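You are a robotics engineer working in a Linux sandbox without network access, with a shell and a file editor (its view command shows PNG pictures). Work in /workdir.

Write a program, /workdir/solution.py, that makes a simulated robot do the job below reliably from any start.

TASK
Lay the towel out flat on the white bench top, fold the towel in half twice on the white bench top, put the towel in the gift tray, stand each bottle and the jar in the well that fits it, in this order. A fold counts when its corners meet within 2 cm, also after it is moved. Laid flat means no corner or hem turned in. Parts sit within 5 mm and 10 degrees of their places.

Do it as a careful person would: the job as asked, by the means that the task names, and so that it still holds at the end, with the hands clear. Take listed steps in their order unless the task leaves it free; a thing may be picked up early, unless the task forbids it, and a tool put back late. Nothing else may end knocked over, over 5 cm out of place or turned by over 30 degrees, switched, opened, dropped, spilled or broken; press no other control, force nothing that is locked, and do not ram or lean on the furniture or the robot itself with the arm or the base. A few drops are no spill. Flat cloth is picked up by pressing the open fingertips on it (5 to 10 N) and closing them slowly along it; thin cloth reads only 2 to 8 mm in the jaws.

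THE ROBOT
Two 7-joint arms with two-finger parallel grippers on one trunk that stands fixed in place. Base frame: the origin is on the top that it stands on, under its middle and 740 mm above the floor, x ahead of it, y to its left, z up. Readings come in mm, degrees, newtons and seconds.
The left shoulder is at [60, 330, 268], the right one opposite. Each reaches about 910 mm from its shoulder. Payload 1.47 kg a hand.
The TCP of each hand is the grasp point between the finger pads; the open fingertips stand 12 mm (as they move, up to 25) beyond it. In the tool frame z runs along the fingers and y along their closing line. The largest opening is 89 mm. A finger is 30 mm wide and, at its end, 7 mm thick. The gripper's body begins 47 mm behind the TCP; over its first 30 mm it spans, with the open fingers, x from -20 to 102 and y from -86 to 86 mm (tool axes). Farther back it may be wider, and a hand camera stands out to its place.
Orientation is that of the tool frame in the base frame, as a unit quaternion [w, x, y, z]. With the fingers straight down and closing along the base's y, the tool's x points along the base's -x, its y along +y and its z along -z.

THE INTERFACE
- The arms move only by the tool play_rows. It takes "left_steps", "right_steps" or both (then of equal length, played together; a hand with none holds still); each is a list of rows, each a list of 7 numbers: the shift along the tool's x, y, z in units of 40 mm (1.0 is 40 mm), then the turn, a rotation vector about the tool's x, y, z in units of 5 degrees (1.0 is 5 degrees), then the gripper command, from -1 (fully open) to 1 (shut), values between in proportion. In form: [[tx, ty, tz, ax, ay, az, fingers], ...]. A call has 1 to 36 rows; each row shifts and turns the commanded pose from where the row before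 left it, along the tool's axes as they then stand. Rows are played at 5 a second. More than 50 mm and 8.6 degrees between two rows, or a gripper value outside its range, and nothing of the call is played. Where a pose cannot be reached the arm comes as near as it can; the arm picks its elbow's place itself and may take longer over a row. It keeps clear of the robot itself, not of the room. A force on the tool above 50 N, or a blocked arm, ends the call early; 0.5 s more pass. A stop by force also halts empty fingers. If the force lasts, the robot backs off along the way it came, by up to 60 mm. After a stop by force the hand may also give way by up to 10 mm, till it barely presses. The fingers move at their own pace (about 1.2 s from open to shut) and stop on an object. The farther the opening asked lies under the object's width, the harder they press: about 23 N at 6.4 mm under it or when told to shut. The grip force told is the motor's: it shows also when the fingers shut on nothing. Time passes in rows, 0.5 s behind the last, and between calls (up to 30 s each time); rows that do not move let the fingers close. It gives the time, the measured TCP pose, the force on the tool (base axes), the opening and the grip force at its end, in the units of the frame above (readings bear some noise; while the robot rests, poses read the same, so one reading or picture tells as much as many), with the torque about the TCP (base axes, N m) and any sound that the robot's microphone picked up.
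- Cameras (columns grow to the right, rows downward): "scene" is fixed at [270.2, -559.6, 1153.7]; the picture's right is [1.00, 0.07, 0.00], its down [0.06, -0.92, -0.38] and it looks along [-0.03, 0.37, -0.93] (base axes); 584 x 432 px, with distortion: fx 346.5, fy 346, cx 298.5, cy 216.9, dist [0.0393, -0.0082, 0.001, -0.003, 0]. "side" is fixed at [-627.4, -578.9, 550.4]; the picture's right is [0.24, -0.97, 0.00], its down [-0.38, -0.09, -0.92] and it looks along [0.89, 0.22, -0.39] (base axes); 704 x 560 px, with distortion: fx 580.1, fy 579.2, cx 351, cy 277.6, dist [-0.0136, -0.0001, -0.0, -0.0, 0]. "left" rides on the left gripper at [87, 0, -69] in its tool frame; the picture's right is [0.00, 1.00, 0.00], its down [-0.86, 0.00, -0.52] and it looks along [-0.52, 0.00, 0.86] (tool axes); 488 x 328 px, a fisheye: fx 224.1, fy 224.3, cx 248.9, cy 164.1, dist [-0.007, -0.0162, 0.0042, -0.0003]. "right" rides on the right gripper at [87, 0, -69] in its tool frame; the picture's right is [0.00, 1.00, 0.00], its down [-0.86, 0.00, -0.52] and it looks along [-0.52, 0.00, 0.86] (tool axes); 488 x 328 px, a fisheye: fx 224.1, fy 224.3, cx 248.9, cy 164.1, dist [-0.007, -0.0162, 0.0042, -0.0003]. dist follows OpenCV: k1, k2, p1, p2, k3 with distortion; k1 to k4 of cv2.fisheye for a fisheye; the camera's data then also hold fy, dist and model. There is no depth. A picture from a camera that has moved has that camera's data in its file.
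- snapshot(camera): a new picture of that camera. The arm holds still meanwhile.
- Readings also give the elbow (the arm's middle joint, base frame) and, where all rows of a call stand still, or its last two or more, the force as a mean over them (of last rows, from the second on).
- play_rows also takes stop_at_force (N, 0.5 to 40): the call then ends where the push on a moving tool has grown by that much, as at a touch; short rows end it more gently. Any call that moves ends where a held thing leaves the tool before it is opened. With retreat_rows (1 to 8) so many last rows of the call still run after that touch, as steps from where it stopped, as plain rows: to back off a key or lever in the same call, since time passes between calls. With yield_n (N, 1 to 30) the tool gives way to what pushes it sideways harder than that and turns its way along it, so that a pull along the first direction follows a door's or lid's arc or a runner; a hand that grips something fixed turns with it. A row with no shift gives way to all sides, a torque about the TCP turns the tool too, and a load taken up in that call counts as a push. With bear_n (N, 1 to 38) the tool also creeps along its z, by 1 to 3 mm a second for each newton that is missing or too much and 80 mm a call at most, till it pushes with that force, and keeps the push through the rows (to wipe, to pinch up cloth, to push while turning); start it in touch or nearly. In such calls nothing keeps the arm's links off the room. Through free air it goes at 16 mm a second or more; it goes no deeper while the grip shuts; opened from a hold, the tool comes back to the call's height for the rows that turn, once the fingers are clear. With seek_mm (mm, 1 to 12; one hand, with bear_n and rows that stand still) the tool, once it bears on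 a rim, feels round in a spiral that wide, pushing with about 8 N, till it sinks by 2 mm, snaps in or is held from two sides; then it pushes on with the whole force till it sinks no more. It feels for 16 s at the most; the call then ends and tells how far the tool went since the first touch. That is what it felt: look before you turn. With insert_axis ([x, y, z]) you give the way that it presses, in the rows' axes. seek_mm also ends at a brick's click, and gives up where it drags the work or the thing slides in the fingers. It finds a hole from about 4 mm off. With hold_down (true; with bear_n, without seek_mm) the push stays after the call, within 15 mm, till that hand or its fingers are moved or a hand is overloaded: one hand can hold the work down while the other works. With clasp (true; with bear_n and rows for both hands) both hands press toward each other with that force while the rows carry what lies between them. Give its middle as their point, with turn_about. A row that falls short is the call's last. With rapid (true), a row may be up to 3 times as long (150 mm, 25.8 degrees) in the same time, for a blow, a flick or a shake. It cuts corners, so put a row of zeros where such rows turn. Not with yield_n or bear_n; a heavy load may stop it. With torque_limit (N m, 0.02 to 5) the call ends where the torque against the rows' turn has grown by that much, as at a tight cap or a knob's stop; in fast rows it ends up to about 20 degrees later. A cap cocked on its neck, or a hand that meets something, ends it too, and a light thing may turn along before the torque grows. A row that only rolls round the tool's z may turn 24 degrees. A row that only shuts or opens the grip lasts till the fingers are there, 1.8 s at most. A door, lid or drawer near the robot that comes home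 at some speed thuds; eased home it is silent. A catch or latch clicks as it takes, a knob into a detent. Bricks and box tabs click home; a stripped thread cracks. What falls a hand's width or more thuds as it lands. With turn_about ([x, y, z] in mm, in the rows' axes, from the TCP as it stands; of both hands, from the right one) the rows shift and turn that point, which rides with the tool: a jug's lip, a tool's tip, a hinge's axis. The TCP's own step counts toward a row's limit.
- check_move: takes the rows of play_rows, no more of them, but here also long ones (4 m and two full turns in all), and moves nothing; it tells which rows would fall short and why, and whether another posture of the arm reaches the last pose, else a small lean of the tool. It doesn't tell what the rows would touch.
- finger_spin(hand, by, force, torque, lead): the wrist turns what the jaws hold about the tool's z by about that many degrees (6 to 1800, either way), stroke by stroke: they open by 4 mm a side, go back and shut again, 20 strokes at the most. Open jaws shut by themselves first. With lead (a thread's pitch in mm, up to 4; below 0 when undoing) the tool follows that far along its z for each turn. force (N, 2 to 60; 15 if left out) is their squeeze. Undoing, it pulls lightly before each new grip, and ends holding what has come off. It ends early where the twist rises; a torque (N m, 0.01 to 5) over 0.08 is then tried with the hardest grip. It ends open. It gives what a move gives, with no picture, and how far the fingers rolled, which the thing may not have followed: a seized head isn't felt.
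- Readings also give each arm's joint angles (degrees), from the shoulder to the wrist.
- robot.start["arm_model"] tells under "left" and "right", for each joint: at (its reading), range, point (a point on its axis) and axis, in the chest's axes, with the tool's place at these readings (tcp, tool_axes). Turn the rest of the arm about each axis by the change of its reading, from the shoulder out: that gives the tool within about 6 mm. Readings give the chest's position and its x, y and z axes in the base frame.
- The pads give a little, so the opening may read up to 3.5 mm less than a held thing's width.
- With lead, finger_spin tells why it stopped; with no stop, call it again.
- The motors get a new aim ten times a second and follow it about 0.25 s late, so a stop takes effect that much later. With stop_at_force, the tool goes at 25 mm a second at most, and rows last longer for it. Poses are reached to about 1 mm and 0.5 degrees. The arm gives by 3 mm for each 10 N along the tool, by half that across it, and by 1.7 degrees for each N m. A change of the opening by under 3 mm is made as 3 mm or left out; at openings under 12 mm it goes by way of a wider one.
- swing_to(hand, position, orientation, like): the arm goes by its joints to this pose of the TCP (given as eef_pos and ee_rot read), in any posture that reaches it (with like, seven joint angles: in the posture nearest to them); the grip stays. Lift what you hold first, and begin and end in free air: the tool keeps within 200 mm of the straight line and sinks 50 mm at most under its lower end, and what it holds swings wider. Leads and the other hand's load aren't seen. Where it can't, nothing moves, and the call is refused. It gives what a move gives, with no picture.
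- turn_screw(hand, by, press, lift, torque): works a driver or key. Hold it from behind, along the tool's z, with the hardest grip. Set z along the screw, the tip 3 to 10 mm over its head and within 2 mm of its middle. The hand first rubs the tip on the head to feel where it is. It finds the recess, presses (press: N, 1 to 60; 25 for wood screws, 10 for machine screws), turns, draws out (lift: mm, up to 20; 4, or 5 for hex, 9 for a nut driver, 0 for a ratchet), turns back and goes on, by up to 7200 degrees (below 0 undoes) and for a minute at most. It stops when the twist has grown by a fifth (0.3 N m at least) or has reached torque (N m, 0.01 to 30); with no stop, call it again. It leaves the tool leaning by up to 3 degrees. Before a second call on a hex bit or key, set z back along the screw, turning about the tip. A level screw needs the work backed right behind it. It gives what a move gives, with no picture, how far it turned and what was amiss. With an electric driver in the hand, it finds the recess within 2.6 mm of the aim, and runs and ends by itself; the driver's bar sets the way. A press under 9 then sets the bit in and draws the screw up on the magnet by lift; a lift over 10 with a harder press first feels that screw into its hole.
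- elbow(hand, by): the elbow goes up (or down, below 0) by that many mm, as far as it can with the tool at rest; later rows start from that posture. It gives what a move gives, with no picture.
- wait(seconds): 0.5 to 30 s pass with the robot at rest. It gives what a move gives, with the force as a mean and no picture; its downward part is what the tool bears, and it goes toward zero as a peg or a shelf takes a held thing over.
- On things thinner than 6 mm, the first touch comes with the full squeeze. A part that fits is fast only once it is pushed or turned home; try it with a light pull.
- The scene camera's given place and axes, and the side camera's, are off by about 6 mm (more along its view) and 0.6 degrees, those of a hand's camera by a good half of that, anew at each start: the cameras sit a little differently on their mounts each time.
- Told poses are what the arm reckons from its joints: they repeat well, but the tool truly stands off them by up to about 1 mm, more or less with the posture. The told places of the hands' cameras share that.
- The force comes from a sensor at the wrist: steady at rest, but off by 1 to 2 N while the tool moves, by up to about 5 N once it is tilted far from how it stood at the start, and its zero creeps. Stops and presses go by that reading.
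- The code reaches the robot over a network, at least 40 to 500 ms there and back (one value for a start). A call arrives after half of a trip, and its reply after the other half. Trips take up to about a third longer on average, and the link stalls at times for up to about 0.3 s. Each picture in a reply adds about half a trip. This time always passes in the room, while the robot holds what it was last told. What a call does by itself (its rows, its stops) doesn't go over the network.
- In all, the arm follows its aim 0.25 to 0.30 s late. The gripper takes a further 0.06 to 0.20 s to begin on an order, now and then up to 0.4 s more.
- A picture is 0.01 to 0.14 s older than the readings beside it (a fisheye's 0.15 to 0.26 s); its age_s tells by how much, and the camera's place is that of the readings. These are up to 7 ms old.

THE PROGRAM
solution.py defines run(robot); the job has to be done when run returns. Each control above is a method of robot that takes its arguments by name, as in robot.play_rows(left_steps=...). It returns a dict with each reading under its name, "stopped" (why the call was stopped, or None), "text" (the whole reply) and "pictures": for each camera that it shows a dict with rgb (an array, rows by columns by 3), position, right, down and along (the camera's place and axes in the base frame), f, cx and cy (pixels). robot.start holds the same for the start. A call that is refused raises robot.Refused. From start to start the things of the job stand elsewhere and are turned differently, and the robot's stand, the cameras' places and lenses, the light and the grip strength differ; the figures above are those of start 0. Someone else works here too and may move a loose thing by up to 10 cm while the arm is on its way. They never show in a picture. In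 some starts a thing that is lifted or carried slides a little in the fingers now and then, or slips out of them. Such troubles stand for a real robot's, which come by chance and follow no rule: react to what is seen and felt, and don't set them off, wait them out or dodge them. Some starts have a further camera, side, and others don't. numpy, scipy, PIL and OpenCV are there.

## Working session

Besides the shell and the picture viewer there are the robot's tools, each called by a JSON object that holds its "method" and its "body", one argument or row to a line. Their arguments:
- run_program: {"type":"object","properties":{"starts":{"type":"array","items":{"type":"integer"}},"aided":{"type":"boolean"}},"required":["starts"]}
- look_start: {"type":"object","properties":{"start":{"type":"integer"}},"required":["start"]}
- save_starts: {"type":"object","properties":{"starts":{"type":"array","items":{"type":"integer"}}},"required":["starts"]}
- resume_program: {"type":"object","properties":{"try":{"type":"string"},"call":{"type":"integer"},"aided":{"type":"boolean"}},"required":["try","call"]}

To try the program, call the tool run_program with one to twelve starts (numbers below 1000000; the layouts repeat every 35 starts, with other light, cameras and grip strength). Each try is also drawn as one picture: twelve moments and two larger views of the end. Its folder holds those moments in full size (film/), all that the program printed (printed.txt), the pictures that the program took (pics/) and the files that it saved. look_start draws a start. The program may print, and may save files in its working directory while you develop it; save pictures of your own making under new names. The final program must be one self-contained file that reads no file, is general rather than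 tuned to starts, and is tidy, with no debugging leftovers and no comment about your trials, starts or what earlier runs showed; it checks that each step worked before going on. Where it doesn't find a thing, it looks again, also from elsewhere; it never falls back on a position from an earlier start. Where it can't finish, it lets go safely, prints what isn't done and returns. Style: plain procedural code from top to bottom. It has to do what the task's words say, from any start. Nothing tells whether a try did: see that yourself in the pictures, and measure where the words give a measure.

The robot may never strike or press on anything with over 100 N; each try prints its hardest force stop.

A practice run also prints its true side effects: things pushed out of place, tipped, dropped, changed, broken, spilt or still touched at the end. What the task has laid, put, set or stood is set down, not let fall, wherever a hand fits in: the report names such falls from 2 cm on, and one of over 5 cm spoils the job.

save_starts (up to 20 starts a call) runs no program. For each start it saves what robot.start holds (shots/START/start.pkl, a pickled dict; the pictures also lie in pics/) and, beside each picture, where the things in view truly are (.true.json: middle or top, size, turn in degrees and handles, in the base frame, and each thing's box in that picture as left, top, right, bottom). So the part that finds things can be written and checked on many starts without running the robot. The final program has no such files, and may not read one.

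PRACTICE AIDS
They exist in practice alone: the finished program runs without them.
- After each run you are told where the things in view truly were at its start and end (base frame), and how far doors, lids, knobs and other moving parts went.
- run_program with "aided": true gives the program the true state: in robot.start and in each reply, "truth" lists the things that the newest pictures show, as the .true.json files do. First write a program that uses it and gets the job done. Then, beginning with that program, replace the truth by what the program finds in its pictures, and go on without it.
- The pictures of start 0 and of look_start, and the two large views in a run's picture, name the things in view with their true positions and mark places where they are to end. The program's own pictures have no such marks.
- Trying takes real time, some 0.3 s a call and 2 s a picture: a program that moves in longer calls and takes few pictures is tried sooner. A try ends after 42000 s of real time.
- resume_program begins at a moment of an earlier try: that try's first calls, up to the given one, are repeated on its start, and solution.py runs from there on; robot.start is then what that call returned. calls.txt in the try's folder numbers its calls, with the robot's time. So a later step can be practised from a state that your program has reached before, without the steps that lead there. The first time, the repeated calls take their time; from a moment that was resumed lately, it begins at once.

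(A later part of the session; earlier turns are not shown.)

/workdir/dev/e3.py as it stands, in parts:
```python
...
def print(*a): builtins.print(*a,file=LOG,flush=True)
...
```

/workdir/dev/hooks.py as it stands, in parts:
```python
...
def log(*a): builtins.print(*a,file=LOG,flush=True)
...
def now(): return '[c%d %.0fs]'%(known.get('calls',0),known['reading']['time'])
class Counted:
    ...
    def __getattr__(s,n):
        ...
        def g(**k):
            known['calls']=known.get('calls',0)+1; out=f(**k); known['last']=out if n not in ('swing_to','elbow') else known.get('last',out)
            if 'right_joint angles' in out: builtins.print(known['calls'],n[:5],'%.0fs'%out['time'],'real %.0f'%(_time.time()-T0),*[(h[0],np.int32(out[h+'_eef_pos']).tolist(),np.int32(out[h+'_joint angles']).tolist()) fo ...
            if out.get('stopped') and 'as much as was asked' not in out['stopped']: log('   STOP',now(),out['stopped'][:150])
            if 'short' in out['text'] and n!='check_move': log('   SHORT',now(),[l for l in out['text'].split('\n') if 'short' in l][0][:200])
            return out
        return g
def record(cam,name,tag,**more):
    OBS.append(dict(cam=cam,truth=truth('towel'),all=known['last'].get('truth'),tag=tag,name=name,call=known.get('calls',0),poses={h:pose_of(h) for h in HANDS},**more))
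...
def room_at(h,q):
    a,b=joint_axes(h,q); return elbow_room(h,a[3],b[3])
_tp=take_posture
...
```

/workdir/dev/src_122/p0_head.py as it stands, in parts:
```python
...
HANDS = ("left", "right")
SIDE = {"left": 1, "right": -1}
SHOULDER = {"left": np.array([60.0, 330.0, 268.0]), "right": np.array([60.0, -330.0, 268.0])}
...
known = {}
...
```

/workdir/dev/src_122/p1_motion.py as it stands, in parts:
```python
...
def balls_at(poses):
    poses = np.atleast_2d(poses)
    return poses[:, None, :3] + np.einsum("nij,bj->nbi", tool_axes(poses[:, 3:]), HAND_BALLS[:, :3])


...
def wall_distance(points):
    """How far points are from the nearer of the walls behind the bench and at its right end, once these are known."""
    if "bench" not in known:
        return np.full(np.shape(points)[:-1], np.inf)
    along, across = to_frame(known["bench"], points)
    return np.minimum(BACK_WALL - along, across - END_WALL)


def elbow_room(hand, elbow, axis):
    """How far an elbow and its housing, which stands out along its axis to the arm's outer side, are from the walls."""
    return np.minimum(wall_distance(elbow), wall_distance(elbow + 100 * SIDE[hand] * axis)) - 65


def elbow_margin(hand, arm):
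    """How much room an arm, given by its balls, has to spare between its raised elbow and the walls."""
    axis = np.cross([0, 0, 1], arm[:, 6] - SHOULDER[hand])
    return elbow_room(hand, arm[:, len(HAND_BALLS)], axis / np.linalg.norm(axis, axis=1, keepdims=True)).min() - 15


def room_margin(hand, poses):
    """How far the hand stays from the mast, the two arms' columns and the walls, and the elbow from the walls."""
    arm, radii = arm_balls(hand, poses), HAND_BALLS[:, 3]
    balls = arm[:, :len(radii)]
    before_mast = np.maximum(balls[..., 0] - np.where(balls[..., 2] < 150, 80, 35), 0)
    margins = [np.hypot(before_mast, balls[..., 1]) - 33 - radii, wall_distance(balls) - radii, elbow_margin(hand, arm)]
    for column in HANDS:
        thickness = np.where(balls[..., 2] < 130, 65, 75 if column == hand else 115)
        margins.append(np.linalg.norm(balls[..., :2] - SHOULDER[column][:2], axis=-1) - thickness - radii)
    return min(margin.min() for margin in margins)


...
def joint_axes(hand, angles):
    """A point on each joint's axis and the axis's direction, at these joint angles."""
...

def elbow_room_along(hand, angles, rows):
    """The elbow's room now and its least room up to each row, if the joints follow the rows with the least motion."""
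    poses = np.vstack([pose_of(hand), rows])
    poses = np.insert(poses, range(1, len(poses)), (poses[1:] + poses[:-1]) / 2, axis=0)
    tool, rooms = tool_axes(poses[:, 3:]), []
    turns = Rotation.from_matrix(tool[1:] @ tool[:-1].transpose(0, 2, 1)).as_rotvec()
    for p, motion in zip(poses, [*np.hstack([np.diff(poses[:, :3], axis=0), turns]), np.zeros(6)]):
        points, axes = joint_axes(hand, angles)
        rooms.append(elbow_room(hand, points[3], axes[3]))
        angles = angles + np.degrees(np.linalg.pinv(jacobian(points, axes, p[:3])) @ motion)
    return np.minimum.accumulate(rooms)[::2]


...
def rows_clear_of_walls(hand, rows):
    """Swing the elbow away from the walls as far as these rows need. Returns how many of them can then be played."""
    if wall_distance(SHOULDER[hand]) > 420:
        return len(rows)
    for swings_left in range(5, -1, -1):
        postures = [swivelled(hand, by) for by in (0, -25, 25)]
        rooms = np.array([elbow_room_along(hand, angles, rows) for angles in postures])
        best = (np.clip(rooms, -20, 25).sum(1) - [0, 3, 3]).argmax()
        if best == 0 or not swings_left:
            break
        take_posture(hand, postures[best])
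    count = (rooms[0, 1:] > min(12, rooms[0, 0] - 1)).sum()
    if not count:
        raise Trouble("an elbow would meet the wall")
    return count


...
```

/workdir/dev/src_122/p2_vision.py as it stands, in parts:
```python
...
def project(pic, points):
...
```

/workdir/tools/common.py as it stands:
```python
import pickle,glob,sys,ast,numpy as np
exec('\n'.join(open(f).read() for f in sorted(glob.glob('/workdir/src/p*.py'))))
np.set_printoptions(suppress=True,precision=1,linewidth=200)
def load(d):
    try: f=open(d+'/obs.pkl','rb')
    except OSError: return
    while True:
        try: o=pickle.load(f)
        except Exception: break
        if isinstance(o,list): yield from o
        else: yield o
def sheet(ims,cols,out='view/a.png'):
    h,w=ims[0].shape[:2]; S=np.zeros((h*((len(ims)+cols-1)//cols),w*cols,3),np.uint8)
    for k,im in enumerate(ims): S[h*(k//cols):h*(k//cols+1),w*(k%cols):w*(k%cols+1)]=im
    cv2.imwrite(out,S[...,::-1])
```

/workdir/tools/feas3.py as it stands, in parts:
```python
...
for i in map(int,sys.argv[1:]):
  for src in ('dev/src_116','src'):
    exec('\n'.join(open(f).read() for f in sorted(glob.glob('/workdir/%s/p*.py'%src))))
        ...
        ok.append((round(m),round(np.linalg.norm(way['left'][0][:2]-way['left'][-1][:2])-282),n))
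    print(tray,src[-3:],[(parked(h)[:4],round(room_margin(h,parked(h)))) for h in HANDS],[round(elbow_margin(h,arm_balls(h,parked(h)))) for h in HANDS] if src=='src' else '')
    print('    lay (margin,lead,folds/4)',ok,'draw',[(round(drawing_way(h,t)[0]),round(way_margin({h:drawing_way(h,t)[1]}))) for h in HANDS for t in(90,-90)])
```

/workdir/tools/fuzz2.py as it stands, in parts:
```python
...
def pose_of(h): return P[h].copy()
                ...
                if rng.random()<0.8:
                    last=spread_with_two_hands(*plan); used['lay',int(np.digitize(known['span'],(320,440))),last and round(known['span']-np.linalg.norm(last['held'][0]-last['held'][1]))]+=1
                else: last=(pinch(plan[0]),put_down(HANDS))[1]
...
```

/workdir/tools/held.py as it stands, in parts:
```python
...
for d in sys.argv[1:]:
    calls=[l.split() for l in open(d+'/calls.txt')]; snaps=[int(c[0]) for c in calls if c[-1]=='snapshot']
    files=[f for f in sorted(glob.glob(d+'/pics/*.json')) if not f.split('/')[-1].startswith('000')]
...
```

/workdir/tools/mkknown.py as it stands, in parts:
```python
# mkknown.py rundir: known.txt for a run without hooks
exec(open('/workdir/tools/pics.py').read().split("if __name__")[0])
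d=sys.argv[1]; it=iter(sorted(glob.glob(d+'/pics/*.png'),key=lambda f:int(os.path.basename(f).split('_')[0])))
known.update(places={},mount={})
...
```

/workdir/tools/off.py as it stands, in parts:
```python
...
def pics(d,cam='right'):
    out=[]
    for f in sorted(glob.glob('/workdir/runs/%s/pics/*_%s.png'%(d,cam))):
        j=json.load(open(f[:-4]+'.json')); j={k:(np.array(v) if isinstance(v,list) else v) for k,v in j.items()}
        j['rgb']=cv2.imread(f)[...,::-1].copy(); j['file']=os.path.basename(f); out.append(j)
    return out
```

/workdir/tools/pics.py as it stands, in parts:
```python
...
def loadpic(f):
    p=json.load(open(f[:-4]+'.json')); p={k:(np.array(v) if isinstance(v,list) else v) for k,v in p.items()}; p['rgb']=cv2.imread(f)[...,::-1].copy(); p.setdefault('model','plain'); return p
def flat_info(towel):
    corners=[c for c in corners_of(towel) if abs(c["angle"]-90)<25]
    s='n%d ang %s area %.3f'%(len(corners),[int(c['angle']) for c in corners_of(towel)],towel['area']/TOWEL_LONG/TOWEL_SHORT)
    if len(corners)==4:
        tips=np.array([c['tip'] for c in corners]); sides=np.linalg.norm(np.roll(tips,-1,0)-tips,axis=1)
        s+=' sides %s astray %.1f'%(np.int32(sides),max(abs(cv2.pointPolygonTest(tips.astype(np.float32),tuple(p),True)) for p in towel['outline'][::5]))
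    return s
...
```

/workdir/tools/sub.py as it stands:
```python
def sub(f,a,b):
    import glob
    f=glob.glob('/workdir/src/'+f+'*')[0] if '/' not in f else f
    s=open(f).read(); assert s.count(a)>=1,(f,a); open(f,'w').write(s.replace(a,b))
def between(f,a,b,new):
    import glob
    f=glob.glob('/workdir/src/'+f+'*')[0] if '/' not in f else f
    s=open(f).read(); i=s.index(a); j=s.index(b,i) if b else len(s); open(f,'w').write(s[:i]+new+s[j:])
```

{"method": "resume_program", "body": {
  "try": "122_start384",
  "call": 229,
  "aided": true
}}

```text
start 384: the program ran to its end; ended at 579 s after 7 calls; force stops 0; side effects: none; picture: runs/126_start384/film.png
truly, at the start (base frame, mm): towel middle [137.0, 114.0, 20.0], its own corners [[198.0, 91.0, 3.0], [144.0, 203.0, 4.0], [-9.0, 67.0, 3.0], [240.0, 44.0, 23.0]], 27% lying open; white bench top top [262.0, -92.0, 0.0], turned -45.0 degrees; tray top [515.0, -334.0, 5.0], turned -45.0 degrees; round conditioner bottle middle [623.0, -504.0, 44.0], turned 139.0 degrees; small shampoo bottle middle [737.0, -365.0, 51.0], turned -10.0 degrees; small mask jar middle [381.0, -573.0, 23.0], turned -168.0 degrees; gift tray middle [537.0, -311.0, 13.0], turned -45.0 degrees
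truly, at the end (base frame, mm): towel middle [413.0, 96.0, 3.0], its own corners [[459.0, -153.0, 8.0], [656.0, 30.0, 12.0], [375.0, 344.0, 10.0], [221.0, 164.0, 3.0]], 97% lying open; tray top [520.0, -340.0, 5.0], turned -45.0 degrees; round conditioner bottle middle [623.0, -504.0, 44.0], turned 139.0 degrees; small shampoo bottle middle [737.0, -365.0, 51.0], turned -10.0 degrees; small mask jar middle [381.0, -573.0, 23.0], turned -168.0 degrees; gift tray middle [542.0, -317.0, 13.0], turned -45.0 degrees
```

```bash
cd /workdir && cp dev/solution_122.py solution.py; cat runs/126_*/log.txt | grep -v "allow\|chest\|finger_force\|elbow"
```

```text
None time: 576.8
left_eef_pos: [359.2, 305.8, 32.9]
left_ee_rot: [0.0, -0.628, 0.778, -0.001]
left_contact_force: [-0.7, 0.1, -0.3]
left_mean force: [-0.67, 0.05, -0.16]
left_torque: [-0.02, -0.12, 0.01]
left_finger_gap: 46.4
left_joint angles: [50.6, -9.4, -50.2, 163.1, -17.8, 23.9, -85.0]
right_eef_pos: [645.5, 20.6, 34.1]
right_ee_rot: [0.002, -0.641, 0.768, 0.003]
right_contact_force: [-0.3, 0.1, -0.1]
right_mean force: [-0.29, 0.04, 0.07]
right_torque: [-0.01, -0.04, 0.01]
right_finger_gap: 46.4
right_joint angles: [-118.6, -74.2, 115.4, 61.3, 63.8, 76.6, 107.1]
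[c1 577s] #0 a ([[459, -153, 8], [656, 30, 12], [375, 344, 10], [221, 164, 3]], 0.97, 14.0)
[c2 577s] #1 a ([[459, -153, 8], [656, 30, 12], [375, 344, 10], [221, 164, 3]], 0.97, 14.0)
[c3 577s] #2 a ([[459, -153, 8], [656, 30, 12], [375, 344, 10], [221, 164, 3]], 0.97, 14.0)
None
time: 578.4
left_eef_pos: [353.0, 304.3, 144.6]
left_ee_rot: [-0.005, -0.627, 0.779, 0.003]
left_contact_force: [-0.4, 0.0, -0.4]
left_torque: [0.0, -0.07, 0.01]
left_finger_gap: 46.4
left_joint angles: [43.0, -35.1, -38.2, 156.8, -25.4, 55.5, -76.9]
right_eef_pos: [642.6, 18.5, 149.3]
right_ee_rot: [0.002, -0.641, 0.768, 0.003]
right_contact_force: [-0.9, 0.4, -0.5]
right_torque: [-0.04, -0.12, 0.01]
right_finger_gap: 46.4
right_joint angles: [-119.6, -66.0, 110.5, 56.4, 59.3, 87.6, 109.4]
the left forearm leant on something, up to 27 N
[c5 578s] #3 a ([[459, -153, 8], [656, 30, 12], [375, 344, 10], [221, 164, 3]], 0.97, 14.0)
[c6 578s] #4 a ([[459, -153, 8], [656, 30, 12], [375, 344, 10], [221, 164, 3]], 0.97, 14.0)
[c7 578s] #5 a ([[459, -153, 8], [656, 30, 12], [375, 344, 10], [221, 164, 3]], 0.97, 14.0)
```

```bash
cd /workdir && cat > /tmp/v.py <<'E'
exec(open('/workdir/tools/common.py').read())
O=list(load('runs/126_start384'))
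s=O[5]['cam']; uv=project(s,np.array([[353,304,391.]]))
print(uv)
u,v=np.int32(np.ravel(uv)[:2]); im=s['rgb']; c=im[max(v-110,0):max(v-110,0)+220,max(u-140,0):max(u-140,0)+327]
sheet([cv2.resize(c,(732,492),interpolation=cv2.INTER_CUBIC),cv2.resize(O[4]['cam']['rgb'],(732,492))],2)
E
python /tmp/v.py; cat tools/vplane.py
```

```text
[[ 79.  159.9]]
# vplane.py rundir x0 y0 heading idx... : pictures resampled on a vertical plane (grid 20 mm)
exec(open('/workdir/tools/off.py').read())
d=sys.argv[1]; x0,y0,a=map(float,sys.argv[2:5]); O=load(d+'/obs.pkl'); tiles=[]
for k in map(int,sys.argv[5:]):
    cam=O[k]['cam']; s,z=np.meshgrid(np.arange(-90,90,.5),np.arange(130,-10,-.5))
    P=np.dstack([x0+s*np.cos(np.radians(a)),y0+s*np.sin(np.radians(a)),z]); uv=project(cam,P).astype(np.float32)
    im=cv2.remap(cam['rgb'],uv[...,0],uv[...,1],cv2.INTER_CUBIC); im=np.clip(im*1.5,0,255).astype(np.uint8)
    for v in range(0,130,20): im[int((130-v)*2),::4]=(0,255,0); cv2.putText(im,str(v),(0,int((130-v)*2)),0,.35,(0,255,0))
    for v in range(-80,90,20): im[::4,int((v+90)*2)]=(0,255,0); cv2.putText(im,str(v),(int((v+90)*2),275),0,.35,(0,255,0))
    tiles.append(im)
cv2.imwrite('/workdir/view/a.png',np.hstack(tiles)[...,::-1])
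```

View /workdir/view/a.png

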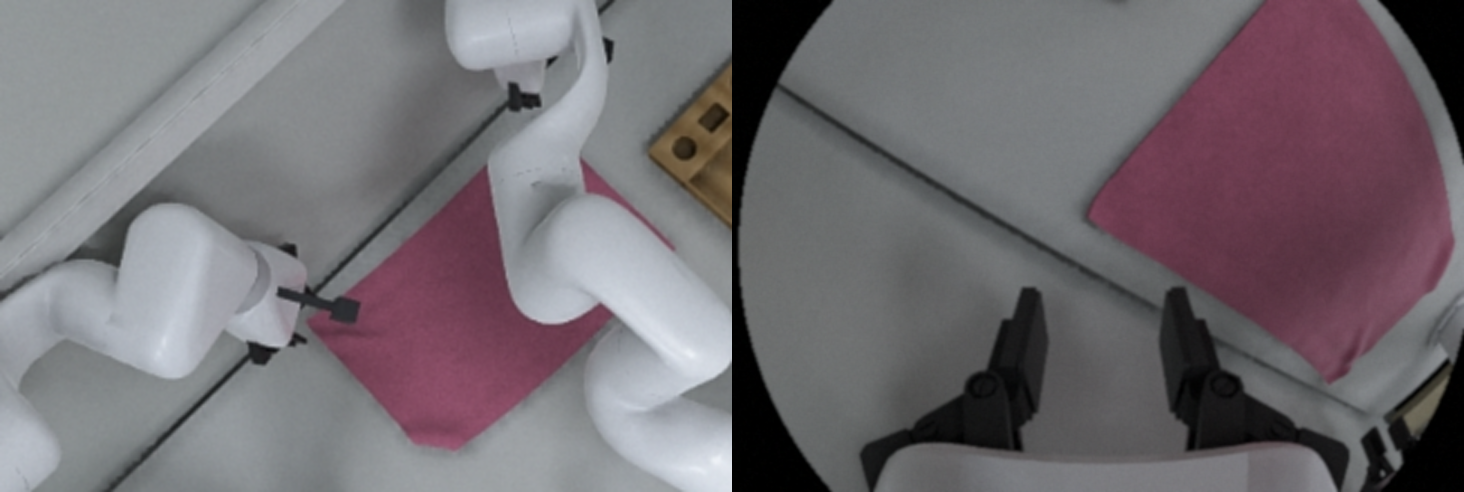

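```bash
cd /workdir; cat > tools/bow.py <<'E'
exec(open('/workdir/tools/common.py').read())
known['arms']=ast.literal_eval(open('dev/arms.txt').read()); known['bench']=np.array([262,-92,45.])
def parts(h,q):
    P,A=joint_axes(h,q); o=SIDE[h]*A[3]; f=A[4]*np.sign(A[4]@(P[4]-P[3]))
    return [(P[3],55),(P[3]+100*o,50),((P[3]+P[4])/2+100*o,45),(P[4]-100*f,45),(P[4],50),(P[4]+65*SIDE[h]*A[5],45)]
def draw(pic,Q,s=2):
    im=cv2.resize(pic['rgb'],None,fx=s,fy=s,interpolation=cv2.INTER_CUBIC)
    for h,q in Q.items():
        for k,(c,r) in enumerate(parts(h,q)):
            uv=project(pic,np.array([c,c+r*np.array(pic['right'])]))*s
            cv2.circle(im,tuple(map(int,uv[0])),int(np.linalg.norm(uv[1]-uv[0])),[(0,0,255),(255,0,0),(255,160,0),(0,200,0),(0,200,200),(200,0,200)][k],1)
    return im
ql=[43.0,-35.1,-38.2,156.8,-25.4,55.5,-76.9]; qr=[-119.6,-66.0,110.5,56.4,59.3,87.6,109.4]
for q in (ql,[50.6,-9.4,-50.2,163.1,-17.8,23.9,-85.0]): print([(round(wall_distance(c)),round(c[2])) for c,r in parts('left',q)])
ims=[draw(list(load('runs/126_start384'))[5]['cam'],{'left':ql,'right':qr})[:520,:720]]
for n in (34,3,0):
    S=pickle.load(open('shots/%d/start.pkl'%n,'rb')); p=S['pictures']['scene']; p={k:np.array(v) if isinstance(v,list) else v for k,v in p.items()}
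    ims.append(cv2.resize(draw(p,{h:S[h+'_joint angles'] for h in HANDS}),(720,520),interpolation=cv2.INTER_AREA))
sheet(ims,2)
E
python tools/bow.py
```

```text
[(237, 531), (160, 496), (91, 426), (126, 449), (99, 392), (38, 392)]
[(223, 563), (152, 550), (93, 409), (125, 371), (106, 280), (48, 280)]
```

View /workdir/view/a.png

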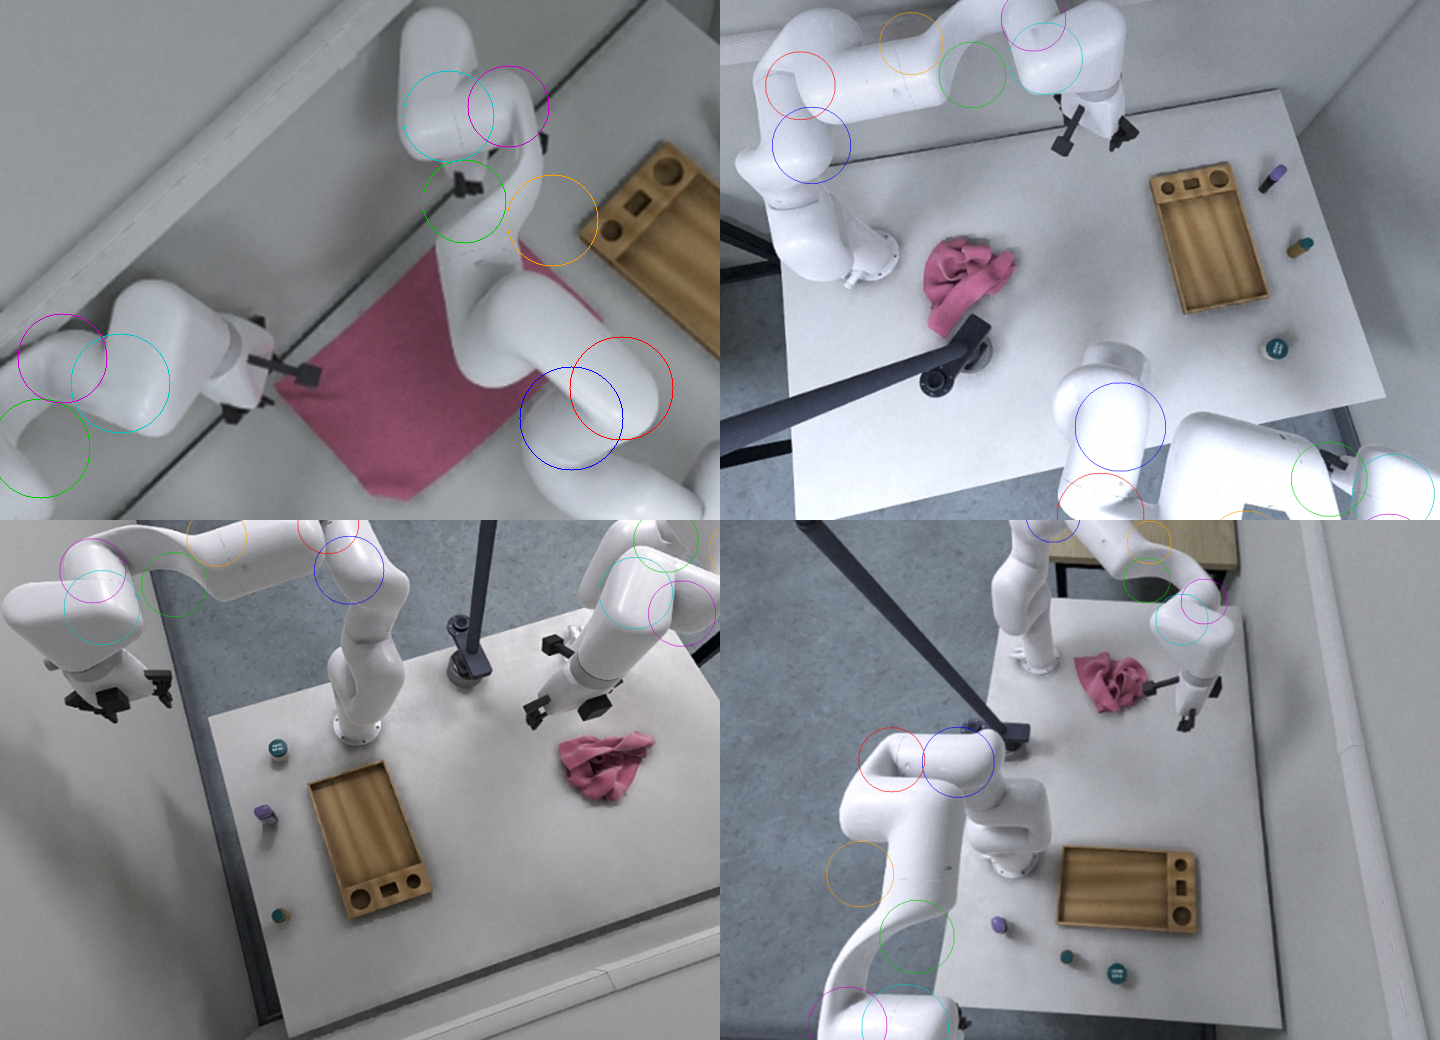

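```bash
cd /workdir && cat > /tmp/ed.py <<'E'
exec(open('/workdir/tools/sub.py').read())
between('p1','def elbow_room(','def room_margin(','''def forearm_room(hand, joints, axes):
    """How far an elbow and a wrist are from the walls. Their housings stand out along their axes, to the outer side."""
    return wall_distance(np.stack([joints, joints + SIDE[hand] * axes * [[100], [45]]])).min() - 65


def forearm_margin(hand, arm):
    """How much room an arm, given by its balls, has to spare between its forearm and the walls with the elbow up."""
    axis = np.cross([0, 0, 1], arm[:, 6:7] - SHOULDER[hand])
    return forearm_room(hand, arm[:, [-4, -1]], axis / np.linalg.norm(axis, axis=-1, keepdims=True)) - 15


''')
sub('p1','elbow_margin(','forearm_margin(')
sub('p1','and the elbow from the walls','and the forearm from the walls')
sub('p1','elbow_room_along','forearm_room_along')
sub('p1',"The elbow's room now and its least room up to each row","The forearm's room now and its least up to each row")
sub('p1','elbow_room(hand, points[3], axes[3])','forearm_room(hand, points[[3, 5]], axes[[3, 5]])')
sub('p1','    if wall_distance(SHOULDER[hand]) > 420:','    if wall_distance(SHOULDER[hand]) > 420 and wall_distance(balls_at([pose_of(hand), *rows])).min() > 170:')
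sub('p1','an elbow would meet the wall','a forearm would meet the wall')
sub('p1','''    margins = [np.hypot(before_mast, balls[..., 1]) - 33 - radii, wall_distance(balls) - radii, forearm_margin(hand, arm)]
''','''    margins = [np.hypot(before_mast, balls[..., 1]) - 33 - radii, wall_distance(balls) - radii,
               forearm_margin(hand, arm)]
''')
sub('/workdir/dev/hooks.py','elbow_room(h,a[3],b[3])','forearm_room(h,a[[3,5]],b[[3,5]])')
sub('/workdir/dev/hooks.py',"            if 'short' in out","            for l in out['text'].split('\\n'):\n                if ':' not in l and l not in ('taken','') and n!='check_move': log('   NOTE',now(),l[:150])\n            if 'short' in out")
sub('/workdir/tools/fuzz2.py','elbow_room(h,a[3],b[3])','forearm_room(h,a[[3,5]],b[[3,5]])')
sub('/workdir/tools/feas3.py','elbow_margin','forearm_margin')
sub('/workdir/tools/feas3.py',"('dev/src_116','src')","('src',)")
E
python /tmp/ed.py; awk 'length>120{print FILENAME": "FNR}' src/*.py
export OMP_NUM_THREADS=1 OPENBLAS_NUM_THREADS=1; python tools/feas3.py 8 9 7 > /tmp/a.txt 2>&1 & for i in 8 9 7 5; do python tools/fuzz2.py 200 $i > /tmp/fz$i.txt 2>&1 & done; wait; sed 's/array//g' /tmp/a.txt; cat /tmp/fz{8,9,7,5}.txt | sed 's/>rows_clear_of_walls>take_posture//g; s/spread_with_//g' | cut -c1-420 | head -30
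```

```text
(607, -382, 45) src [(([275., 330., 510., -75.]), 35), (([ 265., -535.,  380.,    0.]), 147)] [53, 640]
    lay (margin,lead,folds/4) [(0, 60, 4), (3, 0, 4), (9, 90, 4), (5, 0, 4), (15, 90, 4), (15, 90, 4), (0, 15, 4), (3, 30, 4)] draw [(-5, 5), (-2, 15), (35, 9), (-50, 12)]
(537, -311, 45) src [(([275., 330., 510., -75.]), 36), (([ 265., -535.,  380.,    0.]), 147)] [54, 540]
    lay (margin,lead,folds/4) [(5, -30, 4), (5, -30, 4), (5, -30, 4), (0, 60, 4), (14, 15, 4), (14, 15, 4), (0, 0, 4), (0, 0, 4)] draw [(10, 6), (20, 4), (0, 21), (-20, 12)]
(260, -500, 0) src [(([265., 535., 380.,   0.]), 147), (([ 265., -535.,  380.,    0.]), 147)] [349, 349]
    lay (margin,lead,folds/4) [(13, 15, 4), (13, 15, 4), (13, 15, 4), (8, 45, 4), (0, 90, 4), (0, 30, 4), (10, 60, 4), (0, 30, 4)] draw [(38, 14), (105, 21), (78, 21), (38, 14)]
(607, -382, 45) n 159 {'elbow': 14, 'low swing one_hand': 1, 'low swing two_hands>let_go': 3, 'low swing two_hands': 1, 'play': 2059, 'swing': 78, 'unwind': 119, ('lay', 0, 0): 8, ('lay', 1, 0): 24, ('lay', 2, 0): 25, ('plan1', False): 32, ('plan1', True): 96, ('plan2', False): 114, ('plan2', True): 63}
     ('reach', 'left', 'look_down>travel') 2 (-51, [120, 470, 400, 70, 15, 0])
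     ('room', 'left', 'look_down>travel') 2 (-47, [120, 470, 400, 70, 15, 0])
     ('reach', 'left', 'two_hands>pinch>travel') 1 (-51, [120, 470, 400, 70, 15, 0])
     ('room', 'left', 'two_hands>pinch>travel') 1 (-47, [120, 470, 400, 70, 15, 0])
(537, -311, 45) n 151 {'elbow': 36, 'low swing one_hand': 19, 'low swing two_hands>let_go': 7, 'play': 1914, 'swing': 122, 'unwind': 86, ('lay', 0, 0): 8, ('lay', 1, 0): 13, ('lay', 2, 40): 10, ('plan1', False): 56, ('plan1', True): 108, ('plan2', False): 124, ('plan2', True): 43}
(260, -500, 0) n 222 {'elbow': 24, 'low swing one_hand>pinch': 1, 'play': 2601, 'swing': 3, 'unwind': 179, ('lay', 0, 0): 10, ('lay', 1, 0): 29, ('lay', 2, 0): 30, ('plan1', False): 59, ('plan1', True): 139, ('plan2', False): 106, ('plan2', True): 83}
(360, -150, 0) n 204 {'elbow': 38, 'play': 2398, 'swing': 16, 'unwind': 78, ('lay', 0, 0): 3, ('lay', 1, 0): 28, ('lay', 2, 0): 31, ('plan1', False): 69, ('plan1', True): 133, ('plan2', False): 198, ('plan2', True): 71}
     ('reach', 'left', 'look_down>travel') 1 (-14, [192, 602, 425, 235, 15, 0])
     ('reach', 'left', 'one_hand>pinch>travel') 1 (-14, [192, 602, 425, 235, 15, 0])
```

```bash
cd /workdir && cat > /tmp/v.py <<'E'
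import sys; sys.argv=['x']
exec(open('/workdir/tools/pics.py').read().split('def flat_info')[0])
d='runs/122_start292'; F=sorted(glob.glob(d+'/pics/*.png'),key=lambda f:int(os.path.basename(f).split('_')[0])); F=[f for f in F if not os.path.basename(f).startswith('000')]
S=[(int(l.split()[0]),float(l.split()[1])) for l in open(d+'/calls.txt') if 'snap' in l]; print(len(F),len(S))
ims=[]
for (c,t),f in list(zip(S,F))[8:]:
    if 'scene' in f: continue
    p=loadpic(f); im=cv2.resize(p['rgb'][:250,70:420],(182,130),interpolation=cv2.INTER_AREA); cv2.putText(im,'%d'%c,(3,14),0,0.5,(255,255,0),2); ims.append(im)
sheet(ims[:90],10)
E
python /tmp/v.py
```

```text
145 145
```

View /workdir/view/a.png

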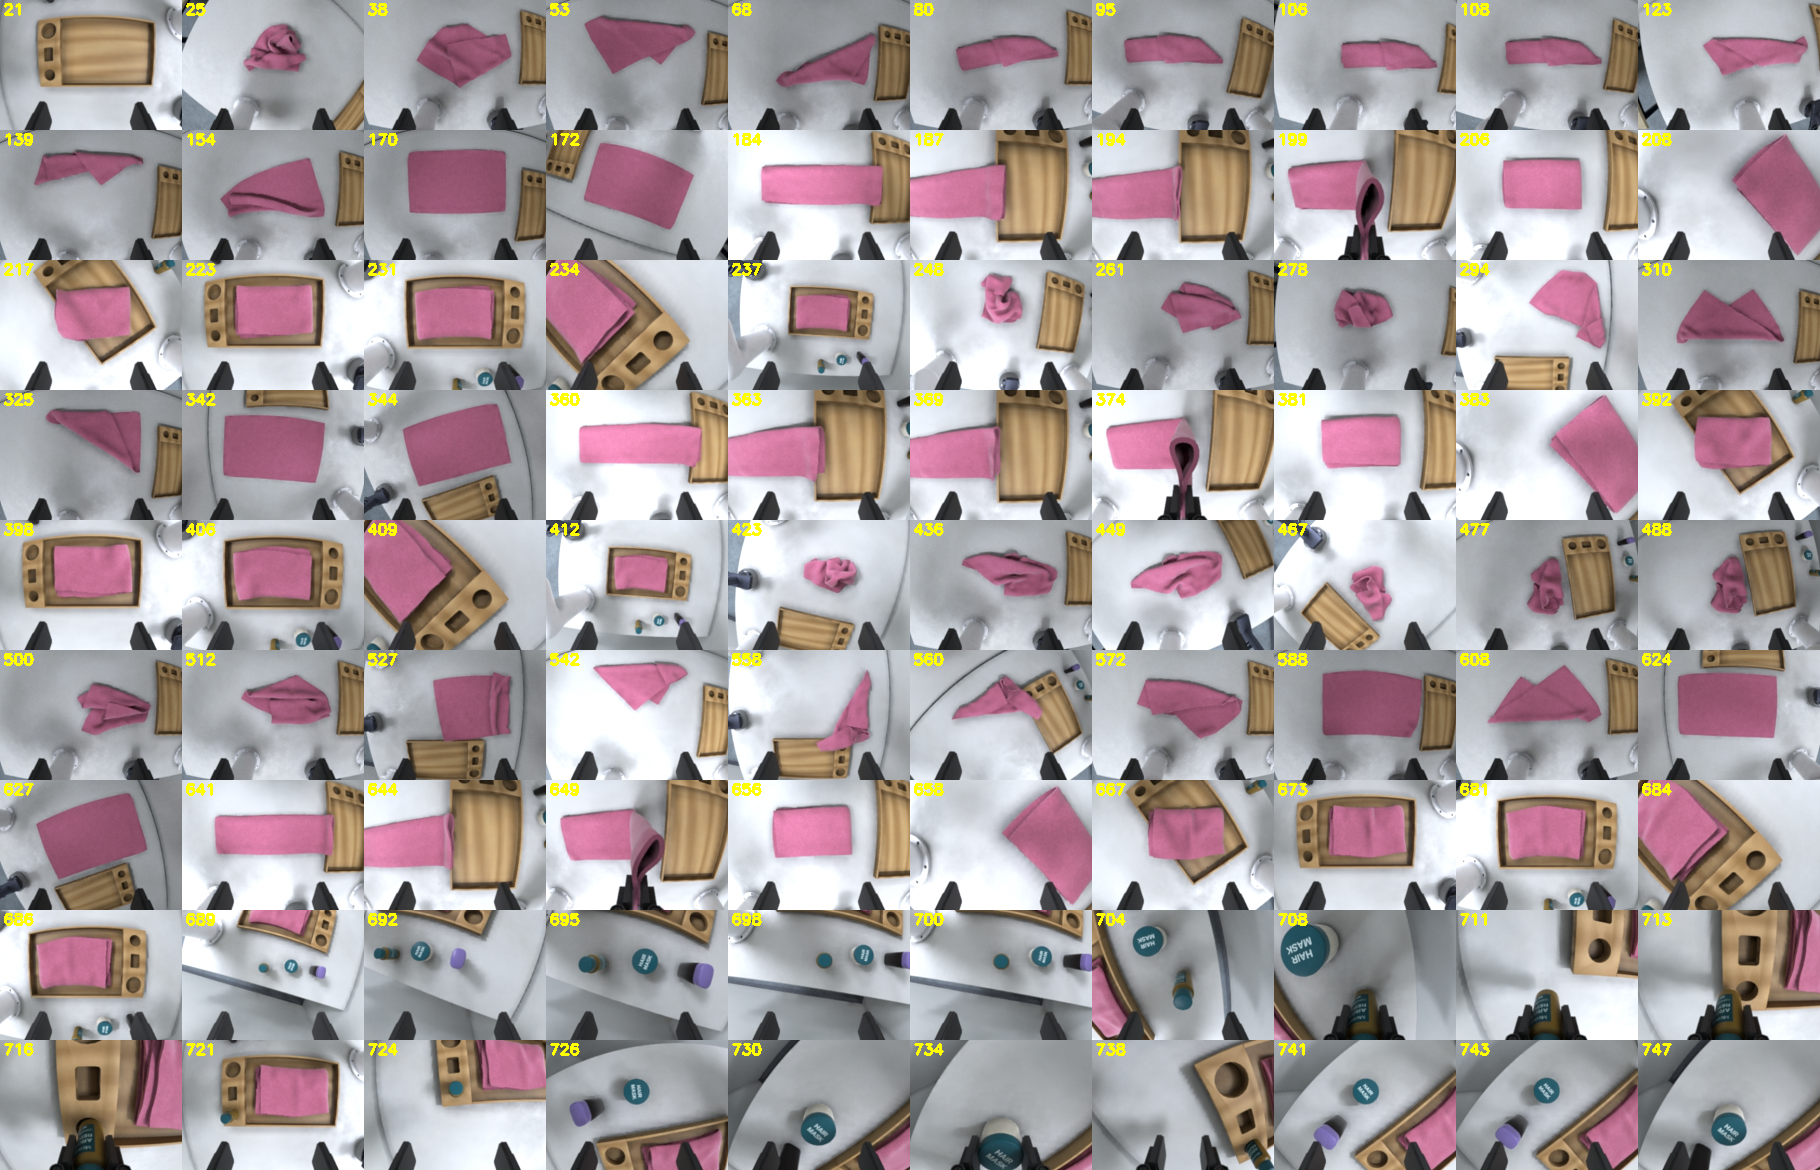

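```bash
cd /workdir && ls && ls src dev tools && wc -l src/*.py solution.py && cat dev/mk.sh && cat /tmp/t6.py
```

```text
dev
pics
runs
shots
solution.py
src
start0
tools
view
dev:
arms.txt
conly.py
drop.py
e1.py
e10.py
e11.py
e12.py
e13.py
e14.py
e15.py
e16.py
e17.py
e18.py
e19.py
e2.py
e20.py
e21.py
e22.py
e23.py
e24.py
e25.py
e26.py
e27.py
e28.py
e29.py
e3.py
e30.py
e31.py
e32.py
e33.py
e34.py
e35.py
e36.py
e37.py
e38.py
e39.py
e4.py
e40.py
e41.py
e42.py
e43.py
e44.py
e5.py
e6.py
e7.py
e8.py
e9.py
f0.py
h0.py
hooks.py
lean.py
lib0.py
mk.sh
ontowel.py
p6_twohand.py
p7_old.py
res.sh
solution_110.py
solution_111.py
solution_116.py
solution_122.py
src_077
src_102
src_106
src_111
src_116
src_122
var.sh
vis0.py

src:
p0_head.py
p1_motion.py
p2_vision.py
p3_towel_vision.py
p4_things.py
p5_flatten.py
p6_fold.py
p7_packet.py
p8_containers.py
p9_run.py

tools:
batch.sh
bow.py
brief.sh
calls.py
centre.py
centre2.py
clog.sh
common.py
cover.py
covmap.py
crop1.py
crops.py
cv.py
elb.py
endview.py
feas3.py
flatc.py
flatc2.py
fore.py
fore2.py
fore3.py
fuzz.py
fuzz2.py
held.py
ikfit.py
last.sh
leadstat.py
leanview.py
lyfp.py
lyingc.py
mkknown.py
mont.py
obsview.py
off.py
pics.py
pinchv.py
plans.py
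raw.py
stag.py
stag2.py
sub.py
summ.py
summ2.py
sweep.py
sweep1.py
tilt.py
vplane.py
    81 src/p0_head.py
   388 src/p1_motion.py
    91 src/p2_vision.py
   132 src/p3_towel_vision.py
   219 src/p4_things.py
   362 src/p5_flatten.py
   124 src/p6_fold.py
   222 src/p7_packet.py
   432 src/p8_containers.py
    45 src/p9_run.py
  2107 solution.py
  4203 total
#!/bin/bash
cd /workdir; python3 - "$@" <<'P'
import sys,ast
s='\n\n\n'.join(open(f).read().strip('\n') for f in sys.argv[1:])+'\n'
ast.parse(s); open('solution.py','w').write(s)
P
TRIES=6
```

```bash
cd /workdir && diff -r src dev/src_122 | head -150
```

```text
diff -r src/p1_motion.py dev/src_122/p1_motion.py
97,99c97,99
< def forearm_room(hand, joints, axes):
<     """How far an elbow and a wrist are from the walls. Their housings stand out along their axes, to the outer side."""
<     return wall_distance(np.stack([joints, joints + SIDE[hand] * axes * [[100], [45]]])).min() - 65
---
> def elbow_room(hand, elbow, axis):
>     """How far an elbow and its housing, which stands out along its axis to the arm's outer side, are from the walls."""
>     return np.minimum(wall_distance(elbow), wall_distance(elbow + 100 * SIDE[hand] * axis)) - 65
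102,105c102,105
< def forearm_margin(hand, arm):
<     """How much room an arm, given by its balls, has to spare between its forearm and the walls with the elbow up."""
<     axis = np.cross([0, 0, 1], arm[:, 6:7] - SHOULDER[hand])
<     return forearm_room(hand, arm[:, [-4, -1]], axis / np.linalg.norm(axis, axis=-1, keepdims=True)) - 15
---
> def elbow_margin(hand, arm):
>     """How much room an arm, given by its balls, has to spare between its raised elbow and the walls."""
>     axis = np.cross([0, 0, 1], arm[:, 6] - SHOULDER[hand])
>     return elbow_room(hand, arm[:, len(HAND_BALLS)], axis / np.linalg.norm(axis, axis=1, keepdims=True)).min() - 15
109c109
<     """How far the hand stays from the mast, the two arms' columns and the walls, and the forearm from the walls."""
---
>     """How far the hand stays from the mast, the two arms' columns and the walls, and the elbow from the walls."""
113,114c113
<     margins = [np.hypot(before_mast, balls[..., 1]) - 33 - radii, wall_distance(balls) - radii,
<                forearm_margin(hand, arm)]
---
>     margins = [np.hypot(before_mast, balls[..., 1]) - 33 - radii, wall_distance(balls) - radii, elbow_margin(hand, arm)]
206,207c205,206
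< def forearm_room_along(hand, angles, rows):
<     """The forearm's room now and its least up to each row, if the joints follow the rows with the least motion."""
---
> def elbow_room_along(hand, angles, rows):
>     """The elbow's room now and its least room up to each row, if the joints follow the rows with the least motion."""
214c213
<         rooms.append(forearm_room(hand, points[[3, 5]], axes[[3, 5]]))
---
>         rooms.append(elbow_room(hand, points[3], axes[3]))
232c231
<     if wall_distance(SHOULDER[hand]) > 420 and wall_distance(balls_at([pose_of(hand), *rows])).min() > 170:
---
>     if wall_distance(SHOULDER[hand]) > 420:
236c235
<         rooms = np.array([forearm_room_along(hand, angles, rows) for angles in postures])
---
>         rooms = np.array([elbow_room_along(hand, angles, rows) for angles in postures])
243c242
<         raise Trouble("a forearm would meet the wall")
---
>         raise Trouble("an elbow would meet the wall")
257c256
<     return abs(third_joint) > 28 and forearm_margin(hand, arm_balls(hand, pose_of(hand))) > 10
---
>     return abs(third_joint) > 28 and elbow_margin(hand, arm_balls(hand, pose_of(hand))) > 10
```

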